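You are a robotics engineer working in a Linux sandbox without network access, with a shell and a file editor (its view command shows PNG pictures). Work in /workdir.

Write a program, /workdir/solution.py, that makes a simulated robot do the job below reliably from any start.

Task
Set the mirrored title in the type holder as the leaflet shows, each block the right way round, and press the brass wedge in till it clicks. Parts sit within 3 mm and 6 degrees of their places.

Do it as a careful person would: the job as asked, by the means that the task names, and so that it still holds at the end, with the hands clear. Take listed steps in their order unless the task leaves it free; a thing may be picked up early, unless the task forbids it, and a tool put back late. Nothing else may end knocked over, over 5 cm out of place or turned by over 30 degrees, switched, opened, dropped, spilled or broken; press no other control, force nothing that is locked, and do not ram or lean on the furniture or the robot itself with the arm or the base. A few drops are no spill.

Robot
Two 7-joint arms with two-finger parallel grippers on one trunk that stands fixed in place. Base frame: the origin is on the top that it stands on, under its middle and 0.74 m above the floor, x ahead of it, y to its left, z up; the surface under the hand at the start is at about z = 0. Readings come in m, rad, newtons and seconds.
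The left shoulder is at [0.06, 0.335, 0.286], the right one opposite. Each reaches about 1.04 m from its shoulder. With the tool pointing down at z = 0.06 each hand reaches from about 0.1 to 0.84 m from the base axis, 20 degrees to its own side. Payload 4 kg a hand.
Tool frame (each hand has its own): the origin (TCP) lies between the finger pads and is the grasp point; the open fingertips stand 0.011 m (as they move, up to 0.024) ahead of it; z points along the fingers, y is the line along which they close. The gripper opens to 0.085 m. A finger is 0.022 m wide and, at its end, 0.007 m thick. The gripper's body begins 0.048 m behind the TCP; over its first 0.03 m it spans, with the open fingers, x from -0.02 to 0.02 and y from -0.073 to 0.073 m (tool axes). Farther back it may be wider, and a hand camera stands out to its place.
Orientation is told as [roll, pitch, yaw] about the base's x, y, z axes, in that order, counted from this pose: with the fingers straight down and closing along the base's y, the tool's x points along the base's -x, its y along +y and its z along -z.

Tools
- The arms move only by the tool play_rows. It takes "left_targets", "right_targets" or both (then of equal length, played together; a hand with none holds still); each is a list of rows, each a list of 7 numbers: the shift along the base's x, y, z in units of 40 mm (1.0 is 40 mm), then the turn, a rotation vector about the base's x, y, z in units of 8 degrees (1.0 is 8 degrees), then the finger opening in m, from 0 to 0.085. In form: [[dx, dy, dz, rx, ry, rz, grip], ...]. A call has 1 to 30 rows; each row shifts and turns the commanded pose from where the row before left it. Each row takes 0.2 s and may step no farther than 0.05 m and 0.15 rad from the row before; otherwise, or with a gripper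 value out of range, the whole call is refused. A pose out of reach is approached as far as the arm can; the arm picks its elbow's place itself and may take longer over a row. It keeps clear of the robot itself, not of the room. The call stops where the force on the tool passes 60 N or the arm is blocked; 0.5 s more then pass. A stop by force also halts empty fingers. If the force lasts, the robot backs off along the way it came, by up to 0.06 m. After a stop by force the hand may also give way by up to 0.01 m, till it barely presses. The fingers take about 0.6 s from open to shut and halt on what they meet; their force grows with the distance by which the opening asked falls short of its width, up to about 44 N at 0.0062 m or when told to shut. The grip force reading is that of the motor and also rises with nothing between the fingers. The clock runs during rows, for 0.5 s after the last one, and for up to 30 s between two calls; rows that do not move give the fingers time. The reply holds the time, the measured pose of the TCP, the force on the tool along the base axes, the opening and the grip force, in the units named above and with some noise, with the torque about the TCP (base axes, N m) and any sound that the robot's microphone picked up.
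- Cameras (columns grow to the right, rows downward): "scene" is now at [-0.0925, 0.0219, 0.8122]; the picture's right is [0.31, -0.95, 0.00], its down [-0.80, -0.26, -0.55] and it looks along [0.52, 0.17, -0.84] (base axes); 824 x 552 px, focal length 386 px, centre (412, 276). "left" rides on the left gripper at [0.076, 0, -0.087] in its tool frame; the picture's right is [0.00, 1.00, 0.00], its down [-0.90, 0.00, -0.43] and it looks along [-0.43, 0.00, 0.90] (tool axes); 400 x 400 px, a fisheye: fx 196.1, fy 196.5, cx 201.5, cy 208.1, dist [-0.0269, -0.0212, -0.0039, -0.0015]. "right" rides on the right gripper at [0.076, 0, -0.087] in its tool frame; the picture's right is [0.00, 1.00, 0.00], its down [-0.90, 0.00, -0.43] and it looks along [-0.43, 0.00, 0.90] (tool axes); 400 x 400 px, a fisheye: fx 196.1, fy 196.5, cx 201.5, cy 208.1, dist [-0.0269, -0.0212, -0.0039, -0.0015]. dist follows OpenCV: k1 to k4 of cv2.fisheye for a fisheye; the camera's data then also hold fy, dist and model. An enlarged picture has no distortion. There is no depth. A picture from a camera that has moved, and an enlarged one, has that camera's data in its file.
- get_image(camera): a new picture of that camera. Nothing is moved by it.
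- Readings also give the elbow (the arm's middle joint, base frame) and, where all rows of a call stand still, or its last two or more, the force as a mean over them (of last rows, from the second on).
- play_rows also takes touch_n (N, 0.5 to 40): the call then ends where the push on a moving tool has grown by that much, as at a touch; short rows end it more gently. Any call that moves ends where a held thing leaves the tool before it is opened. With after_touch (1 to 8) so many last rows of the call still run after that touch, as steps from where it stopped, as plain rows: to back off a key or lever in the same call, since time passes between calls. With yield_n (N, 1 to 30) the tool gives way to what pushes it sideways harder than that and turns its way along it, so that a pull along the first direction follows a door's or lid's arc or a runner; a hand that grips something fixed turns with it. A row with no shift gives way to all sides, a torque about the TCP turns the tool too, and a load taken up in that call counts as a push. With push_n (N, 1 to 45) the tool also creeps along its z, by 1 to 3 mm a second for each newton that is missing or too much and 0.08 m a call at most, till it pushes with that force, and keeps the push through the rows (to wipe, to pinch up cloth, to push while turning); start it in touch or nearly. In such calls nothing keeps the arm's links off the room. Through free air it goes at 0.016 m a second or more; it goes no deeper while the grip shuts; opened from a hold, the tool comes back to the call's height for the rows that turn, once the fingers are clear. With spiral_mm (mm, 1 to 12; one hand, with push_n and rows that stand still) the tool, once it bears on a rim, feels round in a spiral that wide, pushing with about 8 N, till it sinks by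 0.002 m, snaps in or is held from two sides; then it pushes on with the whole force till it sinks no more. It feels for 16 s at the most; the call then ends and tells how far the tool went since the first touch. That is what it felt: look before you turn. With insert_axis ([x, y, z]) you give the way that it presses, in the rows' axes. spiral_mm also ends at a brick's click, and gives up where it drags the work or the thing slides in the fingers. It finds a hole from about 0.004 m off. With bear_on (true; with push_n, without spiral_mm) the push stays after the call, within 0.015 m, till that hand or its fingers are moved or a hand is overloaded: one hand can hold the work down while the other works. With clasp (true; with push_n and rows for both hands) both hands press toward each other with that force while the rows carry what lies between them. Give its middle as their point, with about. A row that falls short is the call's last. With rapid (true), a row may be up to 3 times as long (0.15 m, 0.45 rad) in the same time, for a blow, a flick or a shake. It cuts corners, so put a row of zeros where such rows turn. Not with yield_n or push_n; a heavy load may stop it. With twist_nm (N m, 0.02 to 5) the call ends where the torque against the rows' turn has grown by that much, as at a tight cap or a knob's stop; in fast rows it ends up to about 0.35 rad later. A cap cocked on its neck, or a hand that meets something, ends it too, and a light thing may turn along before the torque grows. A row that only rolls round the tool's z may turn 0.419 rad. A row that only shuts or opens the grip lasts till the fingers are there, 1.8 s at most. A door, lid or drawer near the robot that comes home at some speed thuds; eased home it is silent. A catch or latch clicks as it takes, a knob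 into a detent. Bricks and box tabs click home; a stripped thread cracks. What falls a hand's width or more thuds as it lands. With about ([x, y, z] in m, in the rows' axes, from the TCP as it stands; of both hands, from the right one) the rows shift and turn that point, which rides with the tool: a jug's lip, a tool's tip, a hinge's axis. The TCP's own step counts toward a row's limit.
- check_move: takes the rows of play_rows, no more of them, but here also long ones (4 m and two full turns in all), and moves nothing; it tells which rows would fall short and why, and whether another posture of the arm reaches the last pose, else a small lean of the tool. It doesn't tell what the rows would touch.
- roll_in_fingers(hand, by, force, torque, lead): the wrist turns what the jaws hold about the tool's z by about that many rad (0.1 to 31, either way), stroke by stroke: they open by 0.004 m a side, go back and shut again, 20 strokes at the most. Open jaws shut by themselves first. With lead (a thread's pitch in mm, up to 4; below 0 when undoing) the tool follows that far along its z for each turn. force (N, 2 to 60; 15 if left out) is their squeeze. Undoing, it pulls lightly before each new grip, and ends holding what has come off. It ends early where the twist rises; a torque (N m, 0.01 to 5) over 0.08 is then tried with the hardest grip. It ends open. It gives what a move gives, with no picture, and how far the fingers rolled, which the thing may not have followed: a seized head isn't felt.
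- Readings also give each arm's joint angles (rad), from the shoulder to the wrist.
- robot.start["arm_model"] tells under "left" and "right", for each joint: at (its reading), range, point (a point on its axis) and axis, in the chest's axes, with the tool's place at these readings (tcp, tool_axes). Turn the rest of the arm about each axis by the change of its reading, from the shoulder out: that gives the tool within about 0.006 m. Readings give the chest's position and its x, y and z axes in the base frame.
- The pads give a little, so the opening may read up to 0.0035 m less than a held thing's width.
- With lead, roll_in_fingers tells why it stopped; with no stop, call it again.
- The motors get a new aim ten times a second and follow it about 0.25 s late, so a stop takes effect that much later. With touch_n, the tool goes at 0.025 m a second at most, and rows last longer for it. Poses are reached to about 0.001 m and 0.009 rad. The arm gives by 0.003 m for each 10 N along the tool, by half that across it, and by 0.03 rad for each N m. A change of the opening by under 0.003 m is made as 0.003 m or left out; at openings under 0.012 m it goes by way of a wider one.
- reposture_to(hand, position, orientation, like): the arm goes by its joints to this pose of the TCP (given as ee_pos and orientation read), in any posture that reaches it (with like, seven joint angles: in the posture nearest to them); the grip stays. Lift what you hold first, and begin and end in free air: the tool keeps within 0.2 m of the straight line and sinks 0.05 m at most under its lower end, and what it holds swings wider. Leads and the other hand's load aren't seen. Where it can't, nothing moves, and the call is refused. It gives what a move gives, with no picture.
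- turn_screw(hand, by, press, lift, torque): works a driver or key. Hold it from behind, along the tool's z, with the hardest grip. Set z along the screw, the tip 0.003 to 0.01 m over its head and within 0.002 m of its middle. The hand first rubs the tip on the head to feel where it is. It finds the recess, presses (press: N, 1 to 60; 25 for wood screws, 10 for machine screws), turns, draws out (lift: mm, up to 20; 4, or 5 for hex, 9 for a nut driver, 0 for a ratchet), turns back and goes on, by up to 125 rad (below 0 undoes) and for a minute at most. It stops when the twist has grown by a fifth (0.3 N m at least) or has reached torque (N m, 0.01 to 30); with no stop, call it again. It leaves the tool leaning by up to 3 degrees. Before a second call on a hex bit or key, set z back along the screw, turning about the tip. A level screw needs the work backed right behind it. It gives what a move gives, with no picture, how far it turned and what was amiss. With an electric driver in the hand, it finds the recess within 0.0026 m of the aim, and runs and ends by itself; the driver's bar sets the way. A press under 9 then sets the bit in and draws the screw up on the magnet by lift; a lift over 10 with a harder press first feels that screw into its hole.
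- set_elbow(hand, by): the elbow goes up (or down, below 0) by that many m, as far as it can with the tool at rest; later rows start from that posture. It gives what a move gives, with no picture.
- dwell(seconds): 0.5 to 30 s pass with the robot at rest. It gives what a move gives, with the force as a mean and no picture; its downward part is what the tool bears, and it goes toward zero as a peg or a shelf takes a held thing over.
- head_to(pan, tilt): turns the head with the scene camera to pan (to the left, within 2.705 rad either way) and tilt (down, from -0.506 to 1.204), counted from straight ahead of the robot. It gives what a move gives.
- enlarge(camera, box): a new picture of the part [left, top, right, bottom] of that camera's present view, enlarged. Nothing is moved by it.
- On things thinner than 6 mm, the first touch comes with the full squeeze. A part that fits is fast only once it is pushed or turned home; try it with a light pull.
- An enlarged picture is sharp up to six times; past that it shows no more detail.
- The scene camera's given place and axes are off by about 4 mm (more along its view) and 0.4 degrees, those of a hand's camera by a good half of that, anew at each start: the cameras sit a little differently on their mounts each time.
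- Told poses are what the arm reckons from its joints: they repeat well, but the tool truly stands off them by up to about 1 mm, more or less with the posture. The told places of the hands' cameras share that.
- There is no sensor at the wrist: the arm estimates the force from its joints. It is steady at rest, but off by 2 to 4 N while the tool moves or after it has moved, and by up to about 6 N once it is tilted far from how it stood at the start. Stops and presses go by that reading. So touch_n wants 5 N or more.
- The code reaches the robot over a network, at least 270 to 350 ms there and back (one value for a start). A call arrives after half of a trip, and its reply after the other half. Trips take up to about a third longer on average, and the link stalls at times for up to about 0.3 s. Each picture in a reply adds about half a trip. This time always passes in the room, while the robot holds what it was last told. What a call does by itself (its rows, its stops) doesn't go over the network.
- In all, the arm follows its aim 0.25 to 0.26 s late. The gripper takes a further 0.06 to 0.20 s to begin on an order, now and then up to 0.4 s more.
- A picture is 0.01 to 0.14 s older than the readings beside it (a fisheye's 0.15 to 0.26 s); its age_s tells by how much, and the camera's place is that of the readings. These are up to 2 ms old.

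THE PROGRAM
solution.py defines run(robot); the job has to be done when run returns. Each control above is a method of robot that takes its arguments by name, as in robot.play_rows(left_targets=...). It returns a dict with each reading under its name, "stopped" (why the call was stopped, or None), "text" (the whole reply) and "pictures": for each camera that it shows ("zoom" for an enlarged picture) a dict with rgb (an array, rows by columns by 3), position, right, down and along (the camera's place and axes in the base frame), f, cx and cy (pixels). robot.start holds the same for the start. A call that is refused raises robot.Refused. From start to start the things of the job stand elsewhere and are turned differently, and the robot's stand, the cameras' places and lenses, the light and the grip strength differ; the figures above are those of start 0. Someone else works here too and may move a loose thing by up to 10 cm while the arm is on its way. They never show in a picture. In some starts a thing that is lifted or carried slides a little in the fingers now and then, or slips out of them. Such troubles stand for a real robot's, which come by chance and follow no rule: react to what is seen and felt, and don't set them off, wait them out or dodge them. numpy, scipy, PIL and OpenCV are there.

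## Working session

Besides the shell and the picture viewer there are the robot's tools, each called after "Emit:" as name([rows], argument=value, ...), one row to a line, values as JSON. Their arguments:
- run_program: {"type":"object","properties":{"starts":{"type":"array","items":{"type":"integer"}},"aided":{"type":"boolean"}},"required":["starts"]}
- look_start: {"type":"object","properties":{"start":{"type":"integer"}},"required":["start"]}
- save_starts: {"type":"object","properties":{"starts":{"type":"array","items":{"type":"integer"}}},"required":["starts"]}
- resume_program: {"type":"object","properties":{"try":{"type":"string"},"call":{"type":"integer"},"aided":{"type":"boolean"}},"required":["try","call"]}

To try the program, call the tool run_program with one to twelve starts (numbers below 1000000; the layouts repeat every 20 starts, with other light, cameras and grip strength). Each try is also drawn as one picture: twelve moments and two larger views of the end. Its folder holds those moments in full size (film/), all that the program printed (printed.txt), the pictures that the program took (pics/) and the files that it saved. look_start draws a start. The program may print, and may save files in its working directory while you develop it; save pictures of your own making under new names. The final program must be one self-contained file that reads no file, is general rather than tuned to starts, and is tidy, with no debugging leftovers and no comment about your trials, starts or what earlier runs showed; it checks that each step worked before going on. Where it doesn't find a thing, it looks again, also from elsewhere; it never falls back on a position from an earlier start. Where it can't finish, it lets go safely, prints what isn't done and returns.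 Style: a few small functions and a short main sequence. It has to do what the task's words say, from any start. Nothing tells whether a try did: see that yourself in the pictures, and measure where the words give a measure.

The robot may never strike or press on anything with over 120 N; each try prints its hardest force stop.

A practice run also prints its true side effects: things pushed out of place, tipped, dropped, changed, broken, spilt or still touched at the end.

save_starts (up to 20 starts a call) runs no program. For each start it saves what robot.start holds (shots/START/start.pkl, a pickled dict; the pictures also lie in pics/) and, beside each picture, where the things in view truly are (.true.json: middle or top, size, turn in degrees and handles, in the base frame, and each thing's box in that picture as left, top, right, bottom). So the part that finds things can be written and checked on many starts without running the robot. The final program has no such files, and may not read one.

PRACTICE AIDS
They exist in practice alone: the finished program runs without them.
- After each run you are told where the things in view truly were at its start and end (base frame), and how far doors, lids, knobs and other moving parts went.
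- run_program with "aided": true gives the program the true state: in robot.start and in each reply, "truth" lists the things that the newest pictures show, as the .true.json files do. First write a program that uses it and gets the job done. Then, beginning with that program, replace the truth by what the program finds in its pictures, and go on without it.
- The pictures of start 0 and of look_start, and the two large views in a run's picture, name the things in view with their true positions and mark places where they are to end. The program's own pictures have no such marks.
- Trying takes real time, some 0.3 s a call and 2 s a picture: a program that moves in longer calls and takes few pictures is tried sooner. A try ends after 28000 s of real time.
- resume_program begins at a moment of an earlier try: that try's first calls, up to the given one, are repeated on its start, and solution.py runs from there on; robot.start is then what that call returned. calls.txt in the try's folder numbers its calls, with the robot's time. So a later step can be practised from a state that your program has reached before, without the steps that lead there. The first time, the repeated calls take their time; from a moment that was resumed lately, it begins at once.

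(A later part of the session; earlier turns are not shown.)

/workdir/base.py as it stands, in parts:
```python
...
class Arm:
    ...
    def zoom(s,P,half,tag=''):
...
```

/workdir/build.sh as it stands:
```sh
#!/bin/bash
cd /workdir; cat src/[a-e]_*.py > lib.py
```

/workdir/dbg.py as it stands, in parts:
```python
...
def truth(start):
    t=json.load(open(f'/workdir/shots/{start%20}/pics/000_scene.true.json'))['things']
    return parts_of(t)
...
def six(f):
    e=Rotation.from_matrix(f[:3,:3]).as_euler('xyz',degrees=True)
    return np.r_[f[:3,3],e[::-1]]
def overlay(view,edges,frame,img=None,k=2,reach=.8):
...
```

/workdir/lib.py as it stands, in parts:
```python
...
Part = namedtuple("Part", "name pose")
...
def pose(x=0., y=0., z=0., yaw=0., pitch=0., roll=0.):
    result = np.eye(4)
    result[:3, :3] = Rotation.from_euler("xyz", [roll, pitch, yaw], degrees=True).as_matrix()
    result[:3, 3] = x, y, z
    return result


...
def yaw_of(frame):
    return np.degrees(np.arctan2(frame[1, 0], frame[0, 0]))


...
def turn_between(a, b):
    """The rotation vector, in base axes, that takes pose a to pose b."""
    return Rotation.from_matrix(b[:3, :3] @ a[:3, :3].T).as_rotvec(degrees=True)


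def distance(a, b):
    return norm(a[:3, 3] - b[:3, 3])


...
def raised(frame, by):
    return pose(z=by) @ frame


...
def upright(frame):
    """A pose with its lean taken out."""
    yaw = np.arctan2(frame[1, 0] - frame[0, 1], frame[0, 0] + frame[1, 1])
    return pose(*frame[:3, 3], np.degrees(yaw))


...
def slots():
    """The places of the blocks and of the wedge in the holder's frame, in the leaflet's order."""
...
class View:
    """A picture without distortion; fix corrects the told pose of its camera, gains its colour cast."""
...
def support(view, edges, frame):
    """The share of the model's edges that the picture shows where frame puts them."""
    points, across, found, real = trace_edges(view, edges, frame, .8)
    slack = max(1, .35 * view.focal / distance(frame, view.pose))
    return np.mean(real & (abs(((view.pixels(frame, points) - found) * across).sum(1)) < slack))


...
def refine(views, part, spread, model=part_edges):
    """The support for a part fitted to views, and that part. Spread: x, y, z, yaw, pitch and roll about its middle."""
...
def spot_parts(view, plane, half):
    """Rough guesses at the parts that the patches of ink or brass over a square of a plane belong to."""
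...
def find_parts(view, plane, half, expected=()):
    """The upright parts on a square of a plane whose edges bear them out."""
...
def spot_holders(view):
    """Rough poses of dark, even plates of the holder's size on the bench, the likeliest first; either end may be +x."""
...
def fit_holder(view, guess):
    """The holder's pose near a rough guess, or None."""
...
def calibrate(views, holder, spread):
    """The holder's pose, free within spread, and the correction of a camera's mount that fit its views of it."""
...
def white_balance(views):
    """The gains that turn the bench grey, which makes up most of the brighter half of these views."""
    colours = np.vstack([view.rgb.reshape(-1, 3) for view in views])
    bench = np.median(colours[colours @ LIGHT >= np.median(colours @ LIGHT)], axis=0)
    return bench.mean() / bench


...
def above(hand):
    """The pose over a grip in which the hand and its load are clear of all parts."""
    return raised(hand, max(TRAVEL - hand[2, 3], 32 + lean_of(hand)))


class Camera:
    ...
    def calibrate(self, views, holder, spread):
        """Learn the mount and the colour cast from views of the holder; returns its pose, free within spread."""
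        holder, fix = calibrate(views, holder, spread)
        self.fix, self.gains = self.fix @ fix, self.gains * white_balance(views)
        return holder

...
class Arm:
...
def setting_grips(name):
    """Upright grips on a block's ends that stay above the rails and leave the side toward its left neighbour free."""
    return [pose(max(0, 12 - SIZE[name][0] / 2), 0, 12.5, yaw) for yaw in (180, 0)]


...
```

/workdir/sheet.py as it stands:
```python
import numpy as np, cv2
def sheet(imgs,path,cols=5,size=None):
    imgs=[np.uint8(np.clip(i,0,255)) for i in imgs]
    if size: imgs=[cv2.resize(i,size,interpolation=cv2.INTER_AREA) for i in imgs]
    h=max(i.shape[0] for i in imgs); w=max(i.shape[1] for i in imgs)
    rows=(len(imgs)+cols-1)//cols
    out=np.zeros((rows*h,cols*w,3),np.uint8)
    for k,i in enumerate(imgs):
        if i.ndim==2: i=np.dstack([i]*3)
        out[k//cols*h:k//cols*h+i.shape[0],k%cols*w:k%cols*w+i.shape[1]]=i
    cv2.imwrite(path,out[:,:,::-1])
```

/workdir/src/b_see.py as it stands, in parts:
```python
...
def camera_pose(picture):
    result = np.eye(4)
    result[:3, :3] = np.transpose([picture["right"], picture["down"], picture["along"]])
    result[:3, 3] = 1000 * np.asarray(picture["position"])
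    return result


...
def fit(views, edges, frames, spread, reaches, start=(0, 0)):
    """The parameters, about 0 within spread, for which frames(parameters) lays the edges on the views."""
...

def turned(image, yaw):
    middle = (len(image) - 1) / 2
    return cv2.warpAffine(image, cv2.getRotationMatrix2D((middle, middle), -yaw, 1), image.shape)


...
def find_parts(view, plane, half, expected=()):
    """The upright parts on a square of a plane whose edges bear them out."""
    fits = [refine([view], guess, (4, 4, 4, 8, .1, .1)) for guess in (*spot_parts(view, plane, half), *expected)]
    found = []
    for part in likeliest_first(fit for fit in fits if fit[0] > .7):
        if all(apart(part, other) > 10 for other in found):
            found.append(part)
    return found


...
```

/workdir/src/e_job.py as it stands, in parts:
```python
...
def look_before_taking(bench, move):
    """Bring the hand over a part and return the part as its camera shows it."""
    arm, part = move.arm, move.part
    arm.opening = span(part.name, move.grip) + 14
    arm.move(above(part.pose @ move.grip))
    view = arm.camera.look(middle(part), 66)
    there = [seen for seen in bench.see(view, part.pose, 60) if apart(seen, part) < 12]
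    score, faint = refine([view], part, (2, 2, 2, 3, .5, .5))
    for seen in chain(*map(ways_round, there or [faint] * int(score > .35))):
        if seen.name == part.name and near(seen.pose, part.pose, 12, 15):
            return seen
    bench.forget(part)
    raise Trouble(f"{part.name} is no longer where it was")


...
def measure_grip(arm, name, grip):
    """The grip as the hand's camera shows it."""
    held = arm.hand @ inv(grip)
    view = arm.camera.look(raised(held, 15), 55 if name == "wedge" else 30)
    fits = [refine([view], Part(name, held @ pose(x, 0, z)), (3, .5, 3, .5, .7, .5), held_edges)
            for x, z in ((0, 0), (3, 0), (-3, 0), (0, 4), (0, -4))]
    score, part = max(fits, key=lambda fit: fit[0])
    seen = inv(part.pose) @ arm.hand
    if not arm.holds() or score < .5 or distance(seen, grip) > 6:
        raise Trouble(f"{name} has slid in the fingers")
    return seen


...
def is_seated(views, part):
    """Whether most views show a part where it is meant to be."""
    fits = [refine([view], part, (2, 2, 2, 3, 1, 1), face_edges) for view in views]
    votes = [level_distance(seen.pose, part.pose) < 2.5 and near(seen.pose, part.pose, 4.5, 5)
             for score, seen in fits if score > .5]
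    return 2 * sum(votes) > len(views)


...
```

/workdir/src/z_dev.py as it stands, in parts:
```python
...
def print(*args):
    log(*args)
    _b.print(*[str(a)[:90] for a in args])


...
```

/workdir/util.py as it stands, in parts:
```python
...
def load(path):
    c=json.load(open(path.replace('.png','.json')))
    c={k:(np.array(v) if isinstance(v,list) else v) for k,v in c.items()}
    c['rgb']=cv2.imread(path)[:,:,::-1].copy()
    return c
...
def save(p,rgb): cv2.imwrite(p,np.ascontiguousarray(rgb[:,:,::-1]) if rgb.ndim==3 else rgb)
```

View /workdir/w106.png

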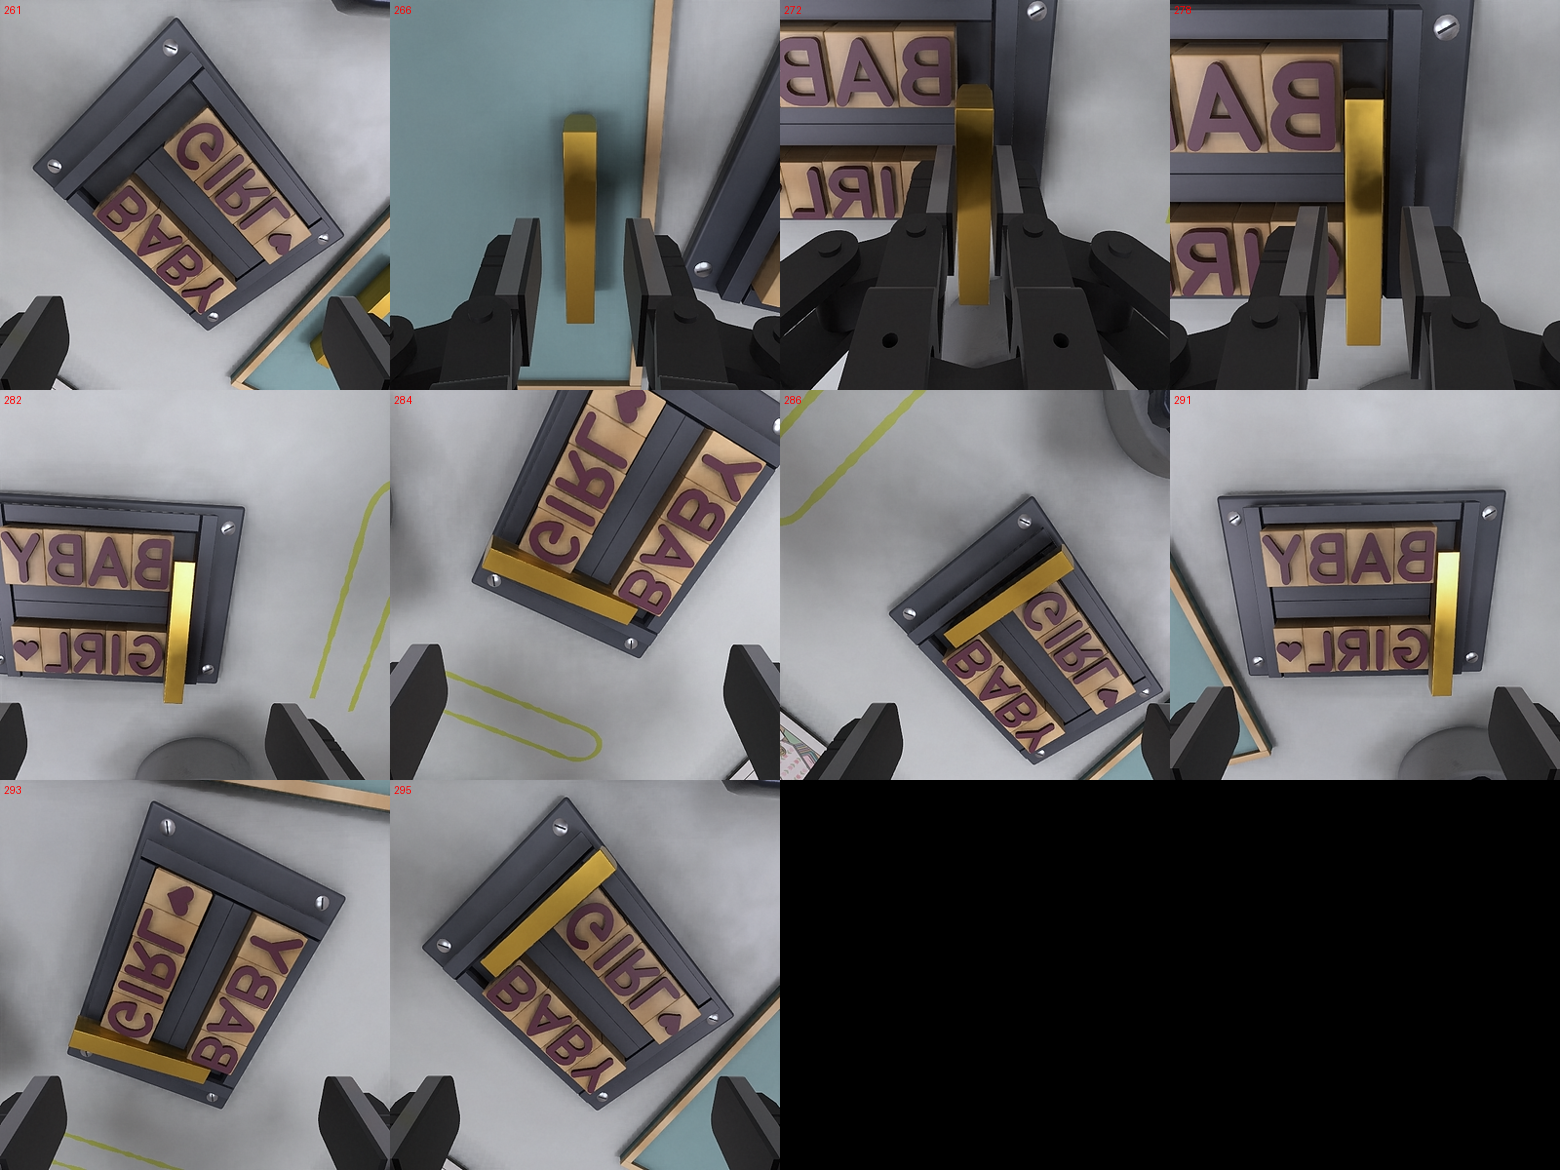

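```bash
cd /workdir && cat t23.py; cat util.py | head -40; grep -n "is_seated\|def refine\|def measure_grip\|def press_wedge" src/*.py
```

```text
from dbg import *
import glob,time
from multiprocessing import Pool
def one(d):
    Z=[util.load(f) for f in sorted(glob.glob(f'{d}/pics/*zoom.png'))[:7]]
    pic=util.load(sorted(glob.glob(f'{d}/pics/*_scene.png'))[1])
    r=fit_holder(View(Z[0]),spot_holders(View(pic))[0]); r=upright(raised(r,-r[2,3]))
    T=min([(165,-60),(200,-24),(236,11),(260,175),(260,-25)],key=lambda t:norm(r[:2,3]-t))
    rng=np.random.default_rng(int(d.split('t')[-1])); out=[]
    a=rng.uniform(0,7); far=pose(T[0]+17*np.cos(a),T[1]+17*np.sin(a),0,yaw_of(r))
    for k,g in (1,r),(4,r),(1,far):
        V=[View(z) for z in Z[k:k+3]]; t=time.process_time()
        try:
            h,f=calibrate(V,g,(8,8,.3,2,.1,.1)); t=time.process_time()-t
            out.append((norm(h[:2,3]-T),np.mean([support(v,holder_edges,v.pose@inv(v.pose@f)@h) for v in V]),t))
        except Trouble: out.append((99,0,0))
    v=View(Z[0]); H=pose(*T,0,round(yaw_of(r)/45)*45)
    try:
        h,f=calibrate([v],H,[.05]*6); out.append((norm(h[:2,3]-T),support(v,holder_edges,v.pose@inv(v.pose@f)@h),0))
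    except Trouble: out.append((99,0,0))
    return out
D=sorted(glob.glob('runs/03[127]_start*')+glob.glob('runs/01[345]_start*'))
R=np.array(Pool(4).map(one,D))
print(len(D),'max err',R[:,:,0].max(0),'min support',R[:,:,1].min(0),'median',np.median(R[:,:,1],0),'cpu',R[:,:,2].max())
for d,r in zip(D,R):
    if r[:,0].max()>3 or r[:,1].min()<.8: print(d,r[:,:2].round(2).tolist())
import numpy as np, json, cv2, pickle
def load(path):
    c=json.load(open(path.replace('.png','.json')))
    c={k:(np.array(v) if isinstance(v,list) else v) for k,v in c.items()}
    c['rgb']=cv2.imread(path)[:,:,::-1].copy()
    return c
def ray(c,u,v):
    return c['along']+c['right']*(u-c['cx'])/c['f']+c['down']*(v-c['cy'])/c['f']
def hit(c,u,v,z):
    d=ray(c,u,v); return c['position']+d*(z-c['position'][2])/d[2]
def proj(c,P):
    d=np.asarray(P)-c['position']; z=d@c['along']
    return np.stack([c['cx']+c['f']*(d@c['right'])/z,c['cy']+c['f']*(d@c['down'])/z],-1)
def top(c,x0,x1,y0,y1,z,res):
    xs=np.arange(x1,x0,-res); ys=np.arange(y1,y0,-res)
    X,Y=np.meshgrid(xs,ys,indexing='ij')
    uv=proj(c,np.stack([X,Y,np.full_like(X,z)],-1)).astype('f4')
    return cv2.remap(c['rgb'],uv[...,0],uv[...,1],cv2.INTER_LINEAR)
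def save(p,rgb): cv2.imwrite(p,np.ascontiguousarray(rgb[:,:,::-1]) if rgb.ndim==3 else rgb)
src/b_see.py:215:def refine(views, part, spread, model=part_edges):
src/e_job.py:250:def measure_grip(arm, name, grip):
src/e_job.py:282:def is_seated(views, part):
src/e_job.py:300:                if is_seated(views, placed):
src/e_job.py:315:                if is_seated([arm.camera.look(raised(placed.pose, BODY), 55)], placed):
src/e_job.py:329:    return [part for part in bench.seated if not is_seated(views, part)]
src/e_job.py:358:def press_wedge(bench):
src/z_dev.py:59:@_wrap(globals(), "is_seated")
```

```bash
cd /workdir && cat > t26.py <<'E'
from dbg import *
d='runs/039_start106'
def cal(d,k=1):
    Z=[util.load(f) for f in sorted(glob.glob(f'{d}/pics/*zoom.png'))[:7]]
    pic=util.load(sorted(glob.glob(f'{d}/pics/*_scene.png'))[1])
    r=fit_holder(View(Z[0]),spot_holders(View(pic))[0]); r=upright(raised(r,-r[2,3]))
    V=[View(z) for z in Z[k:k+3]]
    h,f=calibrate(V,r,(8,8,.3,2,.1,.1))
    return h,f,white_balance(V)
if __name__=='__main__':
    H,F,G=cal(d); print(six(H),six(F))
    V=lambda k:View(util.load(f'{d}/pics/{k}_zoom.png'),F,G)
    T=[p for p in truth(106) if p.name=='wedge'][0]; print('truth',six(T.pose))
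    v=V(266); ims=[]
    for p in find_parts(v,pose(*T.pose[:2,3],3,yaw_of(H)),60,[T]): print('hover',p.name,six(inv(T.pose)@p.pose),support(v,partial(part_edges,'wedge'),p.pose))
    for g in spot_parts(v,pose(*T.pose[:2,3],3,yaw_of(H)),60): print('guess',g.name,six(inv(T.pose)@g.pose))
    print('camera in wedge frame',six(inv(T.pose)@v.pose))
    for x in range(-20,21,4):
        s,p=refine([v],Part('wedge',T.pose@pose(x)),(4,4,4,8,.1,.1)); print(x,round(s,2),six(inv(T.pose)@p.pose))
    ims.append(overlay(v,partial(part_edges,'wedge'),T.pose,k=1))
    S=H@list(slots())[-1].pose
    for k in 278,282,284,286,291,293,295:
        v=V(k); o=[]
        for x in -24,-16,-8,0,8,16,24:
            s,p=refine([v],Part('wedge',S@pose(x)),(2,2,2,3,1,1),face_edges); o.append((round(float(s),2),six(inv(S)@p.pose)[[0,2,4]].round(1).tolist()))
            if x==0 and k in(278,293): ims.append(overlay(v,partial(face_edges,'wedge'),p.pose,k=1))
        print(k,o)
    util.save('o106.png',np.hstack([cv2.resize(i,(520,520)) for i in ims]))
E
python3 t26.py
```

```text
[ 166.73  -61.28   -0.   -135.19    0.05    0.01] [-0.36  1.81 -0.2   0.08  0.12 -0.12]
truth [235.  56.   6. -30.   0.   0.]
hover wedge [ 0.96  0.01 -0.39  0.16  0.    0.  ] 0.9921259842519685
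guess wedge [-5.98  0.04 -3.   -0.19  0.    0.  ]
camera in wedge frame [ 89.65  -0.8  159.46 -89.81   0.11 154.56]
-20 0.63 [-13.14  -0.06  -0.05   0.1   -0.    -0.  ]
-16 0.64 [-9.76 -0.07  0.09  0.1  -0.   -0.  ]
-12 0.74 [-5.63 -0.05  0.03  0.15 -0.   -0.  ]
-8 0.74 [-5.53 -0.05  0.3   0.14 -0.   -0.  ]
-4 0.76 [-5.52 -0.04  0.33  0.16 -0.   -0.  ]
0 0.99 [ 0.96  0.01 -0.39  0.16  0.    0.  ]
4 1.0 [ 0.99  0.01 -0.33  0.17  0.    0.  ]
8 0.99 [ 1.    0.01 -0.3   0.17  0.    0.  ]
12 1.0 [ 0.99  0.01 -0.33  0.17 -0.    0.  ]
16 0.54 [16.    0.04 -0.28  0.27  0.   -0.  ]
20 0.5 [20.    0.06 -0.44  0.27  0.   -0.  ]
278 [(0.34, [-23.4, 0.3, -0.1]), (0.37, [-16.0, 0.9, -0.0]), (0.54, [-8.9, 1.4, -0.1]), (0.49, [-0.0, 1.0, 0.0]), (0.41, [8.0, 0.8, 0.0]), (0.51, [16.0, 1.2, -0.0]), (0.54, [24.0, 1.2, 0.0])]
282 [(0.7, [-24.0, 0.2, 0.0]), (0.7, [-16.0, 0.1, 0.0]), (0.7, [-8.0, 0.1, 0.0]), (0.82, [0.0, 0.1, 0.0]), (0.73, [8.0, 0.1, 0.0]), (0.69, [16.0, 0.0, 0.0]), (0.57, [24.0, 0.0, 0.0])]
284 [(0.23, [-24.3, 0.7, 0.0]), (0.78, [-15.9, 2.2, 0.2]), (0.82, [-7.6, 1.9, 0.2]), (0.77, [0.0, 1.5, 0.2]), (0.73, [8.0, 1.2, 0.2]), (0.66, [16.0, 0.8, 0.2]), (0.54, [24.0, 0.5, 0.2])]
286 [(0.66, [-24.0, 1.9, 0.0]), (0.82, [-14.5, 1.9, 0.1]), (0.9, [-8.7, 1.5, 0.1]), (0.79, [0.0, 1.5, 0.1]), (0.72, [8.0, 1.4, 0.1]), (0.65, [16.0, 1.2, 0.1]), (0.5, [24.0, 0.9, 0.1])]
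291 [(0.77, [-24.0, 1.1, 0.0]), (0.81, [-16.0, 1.0, 0.1]), (0.81, [-8.0, 0.9, 0.1]), (0.77, [-0.4, 0.9, 0.0]), (0.76, [8.0, 1.1, 0.1]), (0.65, [16.0, 0.9, 0.1]), (0.56, [24.0, 0.5, 0.1])]
293 [(0.18, [-24.0, 0.7, -0.0]), (0.22, [-16.0, 0.6, -0.0]), (0.82, [-7.9, 2.1, 0.3]), (0.77, [0.0, 1.7, 0.3]), (0.68, [8.0, 1.3, 0.3]), (0.58, [16.0, 1.0, 0.3]), (0.55, [24.0, 0.6, 0.3])]
295 [(0.66, [-24.0, 0.1, 0.0]), (0.85, [-14.4, 0.0, 0.1]), (0.81, [-7.9, 0.1, 0.0]), (0.78, [0.0, 0.1, 0.0]), (0.64, [8.0, 0.1, 0.0]), (0.56, [16.0, 0.1, 0.0]), (0.42, [24.0, 0.1, 0.0])]
```

View /workdir/o106.png

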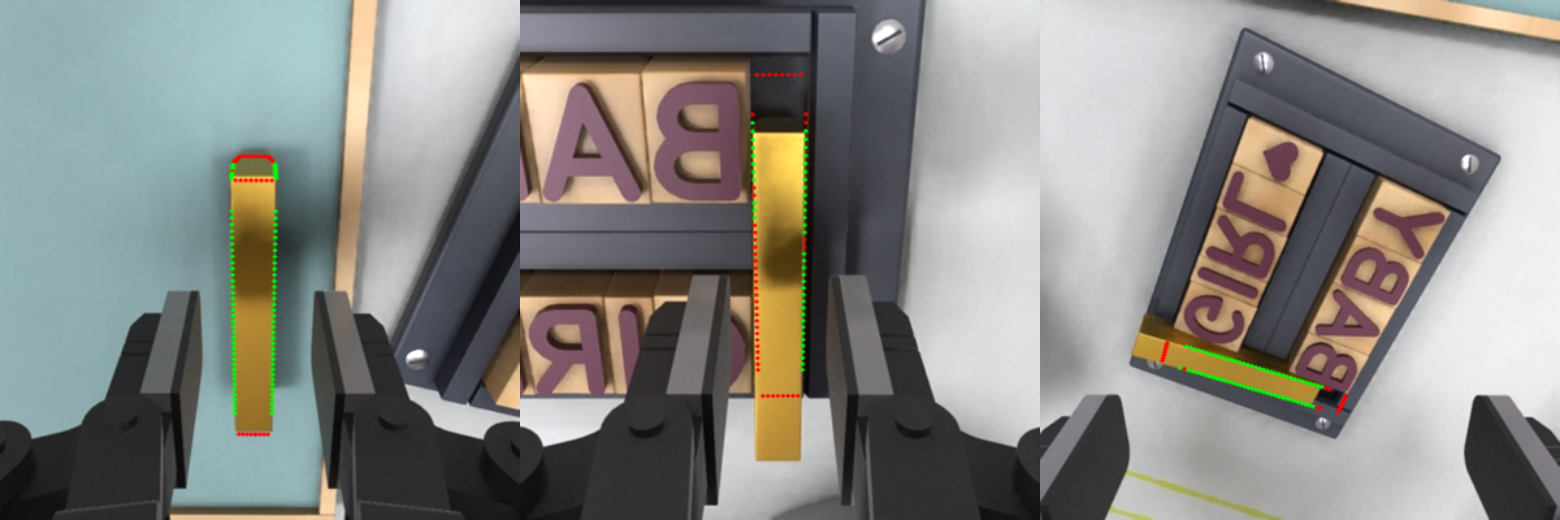

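```bash
cd /workdir && python3 - <<'E'
import re
p='src/b_see.py'; s=open(p).read()
old='''def turned(image, yaw):'''
new='''def locate(view, part, spread, model=part_edges, offsets=((0, 0),)):
    """The best of the fits from starts offset in a part's x and z; the wedge's long edges fit anywhere along it."""
    along = (0, -6, 6, -12, 12, -18, 18, -24, 24) if part.name == "wedge" else (0,)
    starts = [part.pose @ pose(x + shift, 0, z) for shift in along for x, z in offsets]
    return max((refine([view], Part(part.name, start), spread, model) for start in starts), key=lambda fit: fit[0])


def turned(image, yaw):'''
assert s.count(old)==1; s=s.replace(old,new)
old='fits = [refine([view], guess, (4, 4, 4, 8, .1, .1)) for guess in'
assert s.count(old)==1; s=s.replace(old,'fits = [locate(view, guess, (4, 4, 4, 8, .1, .1)) for guess in')
open(p,'w').write(s)
p='src/e_job.py'; s=open(p).read()
old='score, faint = refine([view], part, (2, 2, 2, 3, .5, .5))'
assert s.count(old)==1; s=s.replace(old,'score, faint = locate(view, part, (2, 2, 2, 3, .5, .5))')
old='''    fits = [refine([view], Part(name, held @ pose(x, 0, z)), (3, .5, 3, .5, .7, .5), held_edges)
            for x, z in ((0, 0), (3, 0), (-3, 0), (0, 4), (0, -4))]
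    score, part = max(fits, key=lambda fit: fit[0])
'''
new='''    offsets = (0, 0), (3, 0), (-3, 0), (0, 4), (0, -4)
    score, part = locate(view, Part(name, held), (3, .5, 3, .5, .7, .5), held_edges, offsets)
'''
assert s.count(old)==1; s=s.replace(old,new)
old='fits = [refine([view], part, (2, 2, 2, 3, 1, 1), face_edges) for view in views]'
assert s.count(old)==1; s=s.replace(old,'fits = [locate(view, part, (2, 2, 2, 3, 1, 1), face_edges) for view in views]')
open(p,'w').write(s)
E
./build.sh
cat > t27.py <<'E'
# wedge checks replayed on the last pictures of earlier runs: held, just set, 3 before the press, 3 after
from dbg import *
from t26 import cal
import sys,time
from multiprocessing import Pool
def one(d):
    try: H,F,G=cal(d)
    except Exception as e: return d,None
    fs=sorted(glob.glob(f'{d}/pics/*zoom.png'),key=lambda p:int(p.split('/')[-1].split('_')[0]))
    S=H@list(slots())[-1].pose; out=[]
    for f in fs[-7:]:
        v=View(util.load(f),F,G); P=Part('wedge',S)
        s0,p0=refine([v],P,(2,2,2,3,1,1),face_edges); s,p=locate(v,P,(2,2,2,3,1,1),face_edges)
        out.append([s0,*six(inv(S)@p0.pose)[[0,2]],s,*six(inv(S)@p.pose)[[0,2]],is_seated([v],P)])
    v=View(util.load(fs[-8]),F,G)
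    st=pickle.load(open('shots/0/start.pkl','rb'))
    class R: start=st
    a=Arm(R,'right'); hand=camera_pose(util.load(fs[-8]))@inv(a.camera.mount)
    g=min(setting_grips('wedge'),key=lambda g:norm(turn_between(hand@inv(g),S))); held=hand@inv(g)
    t=time.process_time()
    s,p=locate(v,Part('wedge',held),(3,.5,3,.5,.7,.5),held_edges,((0,0),(3,0),(-3,0),(0,4),(0,-4))); t=time.process_time()-t
    s0,p0=max((refine([v],Part('wedge',held@pose(x,0,z)),(3,.5,3,.5,.7,.5),held_edges) for x,z in ((0,0),(3,0),(-3,0),(0,4),(0,-4))),key=lambda f:f[0])
    return d,(np.array(out),np.r_[s0,six(inv(held)@p0.pose)[[0,2]],s,six(inv(held)@p.pose)[[0,2]],t])
if __name__=='__main__':
    D=sorted(glob.glob('runs/03[12789]_start*'))
    R=Pool(4).map(one,D); A=[]
    for d,r in R:
        if r is None: print(d,'no cal'); continue
        o,h=r; A.append(o)
        if not o[:,6].all() or abs(h[4]-h[1])>1 or h[3]<.8: print(d,'held',h,'\n  seat',[(round(x[3],2),round(x[4],1),round(x[5],1),int(x[6])) for x in o.tolist()])
    A=np.array(A); print(len(A),'seated share per view',A[:,:,6].mean(0),'median score',np.median(A[:,:,3],0),'5% score',np.percentile(A[:,:,3],8,axis=0))
E
python3 t27.py
```

```text
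runs/031_start40 held [0.2  2.11 2.24 0.2  2.11 2.24 1.15] 
  seat [(1.0, 0.2, 1.9, 1), (1.0, 0.0, 1.8, 1), (1.0, -0.3, 2.0, 1), (0.91, 0.6, 0.3, 1), (1.0, 0.2, 0.8, 1), (1.0, -0.6, 1.2, 1), (1.0, -0.6, 1.6, 1)]
runs/031_start42 held [ 0.26  1.04 -0.37  0.26  1.04 -0.37  1.24] 
  seat [(0.86, -0.2, 1.8, 1), (1.0, -0.2, 1.6, 1), (1.0, -0.1, 2.2, 1), (0.38, 0.5, 0.9, 0), (1.0, 0.2, 0.9, 1), (1.0, -0.3, 1.4, 1), (0.7, 0.3, 0.8, 1)]
runs/031_start43 held [ 0.23  2.24 -0.68  0.23  2.24 -0.68  1.34] 
  seat [(0.56, -0.1, 1.5, 1), (1.0, -0.1, 1.8, 1), (1.0, -0.3, 1.9, 1), (1.0, 0.3, 0.1, 1), (1.0, 0.5, 1.3, 1), (1.0, -0.1, 1.5, 1), (1.0, 0.2, 0.1, 1)]
runs/031_start44 held [ 0.27  1.79 -1.29  0.27  1.79 -1.29  1.03] 
  seat [(0.58, -0.2, 2.0, 1), (1.0, -0.3, 2.5, 1), (1.0, -0.7, 1.9, 1), (0.96, 0.2, 0.1, 1), (1.0, 0.1, 1.9, 1), (1.0, -0.8, 1.8, 1), (1.0, -0.1, -0.1, 1)]
runs/031_start47 held [0.28 1.2  1.23 0.28 1.2  1.23 1.32] 
  seat [(0.79, 0.3, 1.3, 1), (1.0, -0.3, 1.9, 1), (1.0, -0.3, 2.3, 1), (0.57, 0.1, 0.6, 1), (1.0, 0.2, 1.2, 1), (1.0, -0.2, 1.4, 1), (0.89, 0.2, 0.1, 1)]
runs/031_start49 held [ 0.24  0.76 -1.14  0.24  0.76 -1.14  1.05] 
  seat [(0.88, -0.2, 2.0, 1), (1.0, -0.4, 1.3, 1), (1.0, -0.3, 2.0, 1), (0.84, 0.8, 0.4, 1), (1.0, -0.5, 0.9, 1), (1.0, -0.8, 1.0, 1), (0.98, 0.1, 0.0, 1)]
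runs/031_start50 held [ 0.31  0.62 -0.62  0.31  0.62 -0.62  1.06] 
  seat [(0.57, 0.4, 1.8, 1), (0.98, 0.5, 1.8, 1), (1.0, 0.1, 2.0, 1), (0.71, 0.8, 0.5, 1), (1.0, 0.6, 1.3, 1), (1.0, -0.1, 1.9, 1), (0.69, 0.7, 0.4, 1)]
runs/031_start51 held [0.28 1.38 0.98 0.28 1.38 0.98 1.29] 
  seat [(0.71, 0.4, 1.6, 1), (1.0, -0.3, 1.7, 1), (1.0, -0.6, 2.3, 1), (0.96, 0.5, 0.2, 1), (1.0, 0.4, 1.6, 1), (1.0, -0.2, 1.5, 1), (1.0, 0.4, 0.1, 1)]
runs/032_start52 held [ 0.05  0.24 -0.17  0.13  5.93  3.83  1.86] 
  seat [(0.0, 0.0, 0.0, 0), (0.0, 0.0, 0.0, 0), (0.0, 0.0, 0.0, 0), (0.15, -13.5, -0.6, 0), (0.15, -13.4, -0.6, 0), (0.15, -13.5, -0.6, 0), (0.15, -13.5, -0.6, 0)]
runs/032_start54 held [ 0.2   1.46 -0.19  0.2   1.46 -0.19  1.12] 
  seat [(0.73, -0.1, 1.4, 1), (1.0, -0.1, 2.3, 1), (1.0, -0.5, 2.2, 1), (0.84, 0.2, 0.1, 1), (1.0, 0.6, 1.1, 1), (1.0, -0.3, 1.3, 1), (1.0, -0.1, -0.1, 1)]
runs/032_start55 held [0.73 2.26 1.36 0.73 2.26 1.36 1.32] 
  seat [(0.88, 0.5, 1.7, 1), (0.68, 12.8, 0.1, 0), (1.0, 0.5, 2.4, 1), (1.0, 0.0, 1.6, 1), (0.94, 0.5, 1.6, 1), (1.0, 0.6, 1.5, 1), (1.0, -0.2, 0.7, 1)]
runs/032_start57 held [0.24 1.73 0.22 0.24 1.73 0.22 1.04] 
  seat [(0.92, 0.5, 1.8, 1), (1.0, -0.6, 1.6, 1), (1.0, -0.6, 2.0, 1), (0.66, 0.1, 0.6, 1), (1.0, 0.2, 0.7, 1), (1.0, -0.3, 1.0, 1), (0.76, -0.3, 0.7, 1)]
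runs/032_start58 held [0.25 0.95 0.   0.25 0.95 0.   1.02] 
  seat [(0.94, 0.7, 1.8, 1), (1.0, 0.2, 1.0, 1), (1.0, -0.1, 2.0, 1), (0.96, 0.7, 0.3, 1), (1.0, 0.3, 0.6, 1), (1.0, -0.0, 1.1, 1), (1.0, 0.1, -0.0, 1)]
runs/032_start69 held [ 0.24  1.31 -1.18  0.24  1.31 -1.18  1.03] 
  seat [(0.9, 0.4, 1.4, 1), (1.0, 0.3, 1.3, 1), (1.0, 0.4, 2.1, 1), (0.74, 0.7, 1.2, 1), (1.0, 0.6, 0.6, 1), (1.0, 0.1, 1.4, 1), (0.94, 0.0, 0.9, 1)]
runs/032_start72 held [ 0.12  2.82 -0.46  0.12  2.82 -0.46  1.88] 
  seat [(0.0, 0.0, 0.0, 0), (0.0, 0.0, 0.0, 0), (0.0, 0.0, 0.0, 0), (0.26, -4.4, 0.6, 0), (0.25, -17.3, 0.1, 0), (0.42, -4.3, 0.6, 0), (0.42, -4.3, 0.6, 0)]
runs/032_start75 held [0.87 1.7  0.65 0.87 1.7  0.65 1.33] 
  seat [(0.81, 0.3, 2.1, 1), (0.64, -12.0, 0.1, 0), (1.0, -0.4, 1.8, 1), (1.0, -0.6, 1.7, 1), (0.69, -6.0, 0.0, 0), (1.0, 0.5, 1.7, 1), (1.0, -0.5, 0.7, 1)]
runs/037_start132 held [ 0.01 -3.    0.15  0.07  9.73 -0.13  1.58] 
  seat [(0.0, 0.0, -0.0, 0), (0.0, 0.0, -0.0, 0), (0.0, 0.0, -0.0, 0), (0.0, 0.0, -0.0, 0), (0.46, 7.8, -0.7, 0), (0.0, 0.0, -0.0, 0), (0.06, -10.7, 0.7, 0)]
runs/037_start80 held [0.2  2.09 2.1  0.2  2.09 2.1  1.18] 
  seat [(0.76, -0.6, 1.7, 1), (1.0, -0.6, 1.7, 1), (1.0, -0.8, 1.9, 1), (0.46, -0.0, 0.4, 0), (1.0, -0.0, 1.1, 1), (1.0, -0.5, 1.2, 1), (0.55, -0.3, 0.3, 1)]
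runs/037_start81 held [ 0.2   0.88 -1.19  0.22 -4.35  3.35  1.08] 
  seat [(0.76, -0.1, 1.4, 1), (1.0, -0.3, 1.6, 1), (1.0, -0.3, 2.0, 1), (0.84, 0.7, 0.3, 1), (1.0, 0.1, 0.5, 1), (1.0, -0.2, 1.3, 1), (0.8, 0.1, 0.0, 1)]
runs/037_start82 held [ 0.24  1.36 -0.14  0.24  1.36 -0.14  1.22] 
  seat [(0.81, 0.7, 1.6, 1), (1.0, 0.1, 1.5, 1), (1.0, -0.1, 2.2, 1), (0.24, 12.0, 0.5, 0), (1.0, 0.8, 0.8, 1), (1.0, 0.3, 1.3, 1), (0.65, 0.1, 0.7, 1)]
runs/037_start83 held [ 0.27  1.62 -0.37  0.27  1.62 -0.37  1.16] 
  seat [(0.6, 0.1, 1.6, 1), (1.0, 0.2, 1.7, 1), (1.0, -0.3, 2.1, 1), (0.78, 0.6, 0.3, 1), (1.0, 0.8, 1.4, 1), (1.0, -0.0, 1.6, 1), (0.98, 0.4, 0.2, 1)]
runs/037_start84 held [  0.06   2.2   -0.44   0.13 -24.43  -3.98   1.23] 
  seat [(0.56, 0.4, 0.7, 1), (0.86, 0.2, 2.0, 1), (0.99, -0.1, 2.1, 1), (0.82, 0.7, 0.4, 1), (0.96, 0.7, 1.5, 1), (0.92, 0.2, 1.8, 1), (0.78, 0.4, 0.2, 1)]
runs/037_start85 held [0.18 1.64 0.07 0.18 1.64 0.07 1.26] 
  seat [(0.59, 0.0, 2.1, 1), (1.0, 0.4, 1.6, 1), (1.0, -0.1, 2.2, 1), (0.84, 0.7, 0.4, 1), (1.0, 0.7, 1.4, 1), (1.0, -0.4, 1.9, 1), (0.93, 0.2, 0.1, 1)]
runs/037_start87 held [0.76 0.78 1.26 0.76 0.78 1.26 1.24] 
  seat [(0.59, 0.2, 1.3, 1), (0.99, 0.3, 1.8, 1), (1.0, -0.0, 2.4, 1), (0.84, 0.8, 0.4, 1), (0.99, 0.5, 1.1, 1), (1.0, -0.2, 1.6, 1), (1.0, 0.3, 0.2, 1)]
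runs/037_start88 held [0.21 1.21 3.62 0.21 1.21 3.62 1.29] 
  seat [(0.81, -0.3, 1.6, 1), (1.0, -0.4, 1.7, 1), (1.0, -0.6, 2.2, 1), (0.82, 0.2, 0.1, 1), (1.0, 0.0, 1.2, 1), (1.0, -0.6, 1.2, 1), (0.78, 0.1, 0.0, 1)]
runs/037_start89 held [0.2  0.93 0.29 0.21 8.18 6.24 1.31] 
  seat [(0.94, 0.1, 1.7, 1), (1.0, -0.2, 1.6, 1), (1.0, -0.2, 2.1, 1), (0.52, 18.0, 0.5, 0), (1.0, -0.4, 1.2, 1), (1.0, -0.5, 1.1, 1), (0.62, 6.0, 0.8, 0)]
runs/038_start100 held [0.24 1.6  2.22 0.24 1.6  2.22 1.17] 
  seat [(0.87, 0.3, 1.4, 1), (1.0, 0.4, 1.7, 1), (1.0, -0.1, 2.4, 1), (0.8, 0.9, 0.5, 1), (1.0, 0.3, 1.1, 1), (1.0, 0.1, 1.6, 1), (0.89, 0.6, 0.2, 1)]
runs/038_start101 held [0.21 2.02 1.01 0.21 2.02 1.01 1.31] 
  seat [(0.73, 0.3, 1.7, 1), (1.0, 0.1, 1.9, 1), (1.0, -0.2, 2.4, 1), (0.69, 0.8, 0.5, 1), (1.0, 0.4, 1.4, 1), (1.0, -0.2, 1.5, 1), (0.71, 0.2, 0.1, 1)]
runs/038_start152 held [ 0.06  3.66 -0.31  0.08  6.4  -0.3   1.23] 
  seat [(0.45, -24.0, 0.4, 0), (0.76, -1.1, 0.6, 1), (1.0, -0.1, 2.1, 1), (1.0, -0.6, 2.5, 1), (0.78, -0.6, 0.3, 1), (0.99, 0.1, 1.5, 1), (1.0, -0.8, 1.6, 1)]
runs/038_start172 held [ 0.18  1.66  1.01  0.21 -4.79  4.97  1.14] 
  seat [(0.71, 0.5, 1.8, 1), (0.73, -0.7, 0.4, 1), (1.0, 0.4, 2.5, 1), (1.0, -0.0, 1.9, 1), (0.67, -0.4, 0.2, 1), (1.0, 0.3, 1.5, 1), (1.0, -0.3, 1.2, 1)]
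runs/038_start91 held [0.2  1.32 0.88 0.2  1.32 0.88 1.22] 
  seat [(0.81, 0.4, 1.6, 1), (1.0, 0.3, 1.6, 1), (1.0, -0.0, 2.3, 1), (0.7, -13.4, 0.1, 0), (1.0, 0.4, 0.5, 1), (1.0, -0.2, 1.5, 1), (0.96, 0.5, 0.2, 1)]
runs/038_start93 held [  0.12  -3.58   1.58   0.19 -18.48   0.26   1.06] 
  seat [(0.66, 0.5, 0.8, 1), (0.98, 0.2, 2.2, 1), (1.0, -0.1, 2.3, 1), (0.82, 0.8, 0.4, 1), (0.99, 0.4, 1.5, 1), (0.99, -0.1, 1.7, 1), (0.76, 6.0, 0.0, 0)]
runs/038_start94 held [0.27 0.42 1.01 0.27 0.42 1.01 1.21] 
  seat [(0.67, 0.1, 1.1, 1), (1.0, 0.1, 1.8, 1), (1.0, -0.3, 2.4, 1), (0.98, 0.5, 0.3, 1), (1.0, 0.6, 1.3, 1), (1.0, -0.1, 1.4, 1), (0.98, 0.2, 0.1, 1)]
runs/038_start95 held [ 0.35 -1.31 -6.28  0.35 -1.31 -6.28  1.31] 
  seat [(0.99, 0.4, 2.1, 1), (0.85, 0.3, 1.2, 1), (1.0, 0.4, 2.2, 1), (1.0, -0.1, 1.7, 1), (0.87, 0.5, 1.4, 1), (1.0, 0.5, 1.3, 1), (1.0, -0.2, 0.8, 1)]
runs/038_start99 held [ 0.23  1.33 -0.25  0.23  1.33 -0.25  1.15] 
  seat [(0.87, -0.0, 1.3, 1), (1.0, -0.1, 1.9, 1), (1.0, -0.2, 2.0, 1), (0.96, 0.8, 0.4, 1), (1.0, 0.2, 1.2, 1), (1.0, -0.1, 1.0, 1), (1.0, 0.1, 0.0, 1)]
runs/039_start102 held [0.59 2.05 4.54 0.59 2.05 4.54 1.04] 
  seat [(0.88, -0.1, 1.6, 1), (1.0, -0.2, 2.0, 1), (1.0, -0.6, 2.2, 1), (0.33, 18.0, 0.5, 0), (1.0, 0.1, 1.0, 1), (1.0, -0.8, 1.5, 1), (0.66, -0.3, 0.5, 1)]
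runs/039_start103 held [ 0.24  1.57 -0.13  0.24  1.57 -0.13  1.23] 
  seat [(0.78, 0.4, 1.7, 1), (1.0, 0.4, 1.8, 1), (1.0, -0.2, 2.4, 1), (0.73, 0.7, 0.4, 1), (1.0, 0.6, 1.4, 1), (1.0, -0.3, 1.5, 1), (0.78, 0.4, 0.2, 1)]
runs/039_start105 held [0.24 1.3  0.24 0.24 1.3  0.24 1.12] 
  seat [(0.9, 0.3, 1.9, 1), (1.0, -0.1, 2.1, 1), (1.0, -0.6, 2.3, 1), (0.82, 0.4, 0.2, 1), (1.0, 0.2, 1.2, 1), (1.0, -0.4, 1.7, 1), (0.96, 0.3, 0.1, 1)]
runs/039_start106 held [  0.09  -3.72   0.03   0.3  -14.06   1.56   1.08] 
  seat [(0.54, 24.0, 1.2, 0), (0.85, -12.5, 0.2, 0), (0.87, -12.5, 1.5, 0), (0.88, -8.4, 0.7, 0), (0.9, -12.5, 1.2, 0), (0.84, -6.0, 2.0, 0), (0.98, -12.3, -0.5, 0)]
runs/039_start107 held [0.92 1.02 0.02 0.92 1.02 0.02 0.99] 
  seat [(0.61, 0.0, 1.4, 1), (1.0, -0.1, 1.9, 1), (1.0, -0.1, 2.2, 1), (0.5, 0.5, 0.4, 0), (1.0, 0.1, 1.1, 1), (1.0, 0.0, 1.3, 1), (0.48, 0.2, 0.6, 0)]
runs/039_start108 held [  0.13  -3.06   1.64   0.17 -17.19  -0.36   1.07] 
  seat [(0.66, 0.1, 1.0, 1), (1.0, 0.1, 1.8, 1), (1.0, -0.3, 2.6, 1), (1.0, 0.5, 0.2, 1), (1.0, 0.6, 1.4, 1), (1.0, -0.4, 1.3, 1), (1.0, 0.3, 0.1, 1)]
runs/039_start110 held [ 0.25  0.64 -0.19  0.25  0.64 -0.19  1.13] 
  seat [(0.62, -0.0, 1.5, 1), (1.0, 0.0, 2.1, 1), (1.0, -0.3, 2.4, 1), (0.64, 0.4, 0.2, 1), (1.0, 0.3, 1.3, 1), (1.0, -0.3, 1.7, 1), (0.62, 0.3, 0.2, 1)]
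runs/039_start115 held [0.79 0.85 0.33 0.79 0.85 0.33 0.99] 
  seat [(0.62, -0.2, 1.7, 1), (0.71, -12.0, 0.1, 0), (0.92, 0.1, 1.7, 1), (1.0, -0.4, 2.7, 1), (0.77, 0.6, 1.4, 1), (0.94, -0.0, 1.0, 1), (1.0, -0.7, 1.9, 1)]
runs/039_start117 held [ 0.24  2.02 -2.92  0.49  4.9   5.89  1.2 ] 
  seat [(0.57, 0.5, 1.7, 1), (0.98, 0.3, 1.9, 1), (1.0, -0.4, 1.9, 1), (0.89, 0.3, 0.2, 1), (0.97, 0.8, 1.3, 1), (1.0, -0.1, 1.5, 1), (0.93, 0.0, 0.0, 1)]
60 seated share per view [0.92 0.88 0.93 0.82 0.92 0.93 0.88] median score [0.73 1.   1.   0.84 1.   1.   0.95] 5% score [0.54 0.7  0.97 0.36 0.75 0.93 0.6 ]
```

```bash
cd /workdir && cat > t28.py <<'E'
# held-wedge measurement replayed
from dbg import *
from t26 import cal
import time
from multiprocessing import Pool
def one(d):
    try: H,F,G=cal(d)
    except Exception as e: return d,None
    fs=sorted(glob.glob(f'{d}/pics/*zoom.png'),key=lambda p:int(p.split('/')[-1].split('_')[0]))
    S=H@list(slots())[-1].pose
    pic=util.load(fs[-11 if d.endswith('106') and 0 else -8]); v=View(pic,F,G)
    class R: start=pickle.load(open('shots/0/start.pkl','rb'))
    m=Arm(R,'right').camera.mount
    g=min(setting_grips('wedge'),key=lambda g:norm((above(S@g)@m)[:3,3]-1000*pic['position']))
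    hand=S@g; hand[:3,3]=1000*pic['position']-hand[:3,:3]@m[:3,3]; held=hand@inv(g)
    offs=((0,0),(3,0),(-3,0),(0,4),(0,-4)); sp=(3,.5,3,.5,.7,.5)
    s,p=locate(v,Part('wedge',held),sp,held_edges,offs)
    s0,p0=max((refine([v],Part('wedge',held@pose(x,0,z)),sp,held_edges) for x,z in offs),key=lambda f:f[0])
    return d,np.r_[distance(above(S@g),hand),s0,six(inv(held)@p0.pose)[[0,2]],s,six(inv(held)@p.pose)[[0,2]]]
if __name__=='__main__':
    D=sorted(glob.glob('runs/03[12789]_start*'))
    R=Pool(4).map(one,D); n=0
    for d,r in R:
        if r is not None and r[0]<3:
            n+=1
            if abs(r[5]-r[2])>.5 or r[4]<.8 or abs(r[5])>2: print(d,r)
    print(n,np.percentile([r[4] for d,r in R if r is not None and r[0]<3],[0,10,50]))
E
python3 t28.py
```

```text
runs/031_start40 [2.8  0.2  2.29 2.16 0.2  2.29 2.16]
runs/031_start42 [ 2.39  0.26  1.12 -0.4   0.26  1.12 -0.4 ]
runs/031_start44 [ 2.48  0.23  1.8  -1.36  0.23  1.8  -1.36]
runs/031_start45 [ 2.44  0.24  0.64 -0.4   0.24  0.64 -0.4 ]
runs/031_start46 [ 2.97  0.2   1.3   1.37  0.25 -7.63 -6.44]
runs/031_start47 [2.22 0.26 1.2  1.12 0.26 1.2  1.12]
runs/031_start49 [ 2.53  0.24  0.9  -1.37  0.24  0.9  -1.37]
runs/031_start50 [ 2.74  0.31  0.6  -0.36  0.31  0.6  -0.36]
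runs/031_start51 [2.61 0.26 1.43 1.05 0.26 1.43 1.05]
runs/032_start53 [ 2.45  0.2   1.26 -0.1   0.2   1.26 -0.1 ]
runs/032_start55 [2.43 0.78 1.78 1.65 0.78 1.78 1.65]
runs/032_start57 [2.69 0.2  1.41 0.43 0.2  1.41 0.43]
runs/032_start58 [ 1.66  0.26  1.14 -0.12  0.26  1.14 -0.12]
runs/032_start69 [ 1.84  0.24  1.02 -0.86  0.24  1.02 -0.86]
runs/037_start80 [2.61 0.19 2.02 2.16 0.19 2.02 2.16]
runs/037_start83 [ 2.16  0.24  1.54 -0.47  0.24  1.54 -0.47]
runs/037_start85 [1.71 0.17 1.81 0.15 0.17 1.81 0.15]
runs/037_start86 [2.73 0.28 1.12 1.11 0.28 1.12 1.11]
runs/037_start87 [2.42 0.23 0.61 0.99 0.23 0.61 0.99]
runs/037_start88 [1.7  0.21 0.56 1.04 0.21 0.56 1.04]
runs/037_start90 [2.09 0.24 1.17 0.26 0.24 1.17 0.26]
runs/038_start100 [1.99 0.25 1.53 2.14 0.25 1.53 2.14]
runs/038_start101 [1.98 0.84 2.09 1.17 0.84 2.09 1.17]
runs/038_start172 [2.61 0.27 1.58 1.52 0.27 1.58 1.52]
runs/038_start91 [2.35 0.24 1.12 1.19 0.24 1.12 1.19]
runs/038_start94 [2.29 0.28 0.84 0.59 0.28 0.84 0.59]
runs/038_start95 [ 2.86  0.22 -1.48 -4.93  0.22 -1.48 -4.93]
runs/038_start96 [2.16 0.72 0.77 2.15 0.72 0.77 2.15]
runs/039_start102 [2.46 0.31 2.32 5.23 0.31 7.54 5.78]
runs/039_start105 [2.28 0.24 1.27 0.36 0.24 1.27 0.36]
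runs/039_start106 [  2.72   0.1   -0.13   3.08   0.31 -13.9    1.47]
runs/039_start109 [2.59 0.27 1.19 0.81 0.27 1.19 0.81]
runs/039_start110 [1.97 0.26 0.16 0.14 0.26 0.16 0.14]
runs/039_start115 [2.88 0.21 1.07 0.19 0.21 1.07 0.19]
runs/039_start117 [ 2.71  0.25  2.16 -3.44  0.25  2.16 -3.44]
49 [0.17 0.21 0.26]
```

```bash
cd /workdir && sed -i 's/sp=(3,.5,3,.5,.7,.5)/sp=(3,.5,3,.5,.7,.5)\n    y=max(np.arange(-3,3.1,.5),key=lambda y:refine([v],Part("wedge",held@pose(0,y)),sp,held_edges)[0]); held=held@pose(0,y)/; s/r\[0\]<3/r[0]<4/g' t28.py && python3 t28.py
```

```text
runs/031_start40 [2.8  0.9  2.27 2.15 0.9  2.27 2.15]
runs/031_start43 [ 3.02  0.94  3.05 -1.5   0.94  3.05 -1.5 ]
runs/038_start95 [ 2.86  0.75 -0.14  0.58  0.75 -0.14  0.58]
runs/039_start106 [  2.72   0.52  -0.84   0.32   0.96 -13.89   1.46]
runs/039_start117 [ 2.71  0.87  2.28 -3.23  0.87  2.28 -3.23]
53 [0.75 0.87 0.93]
```

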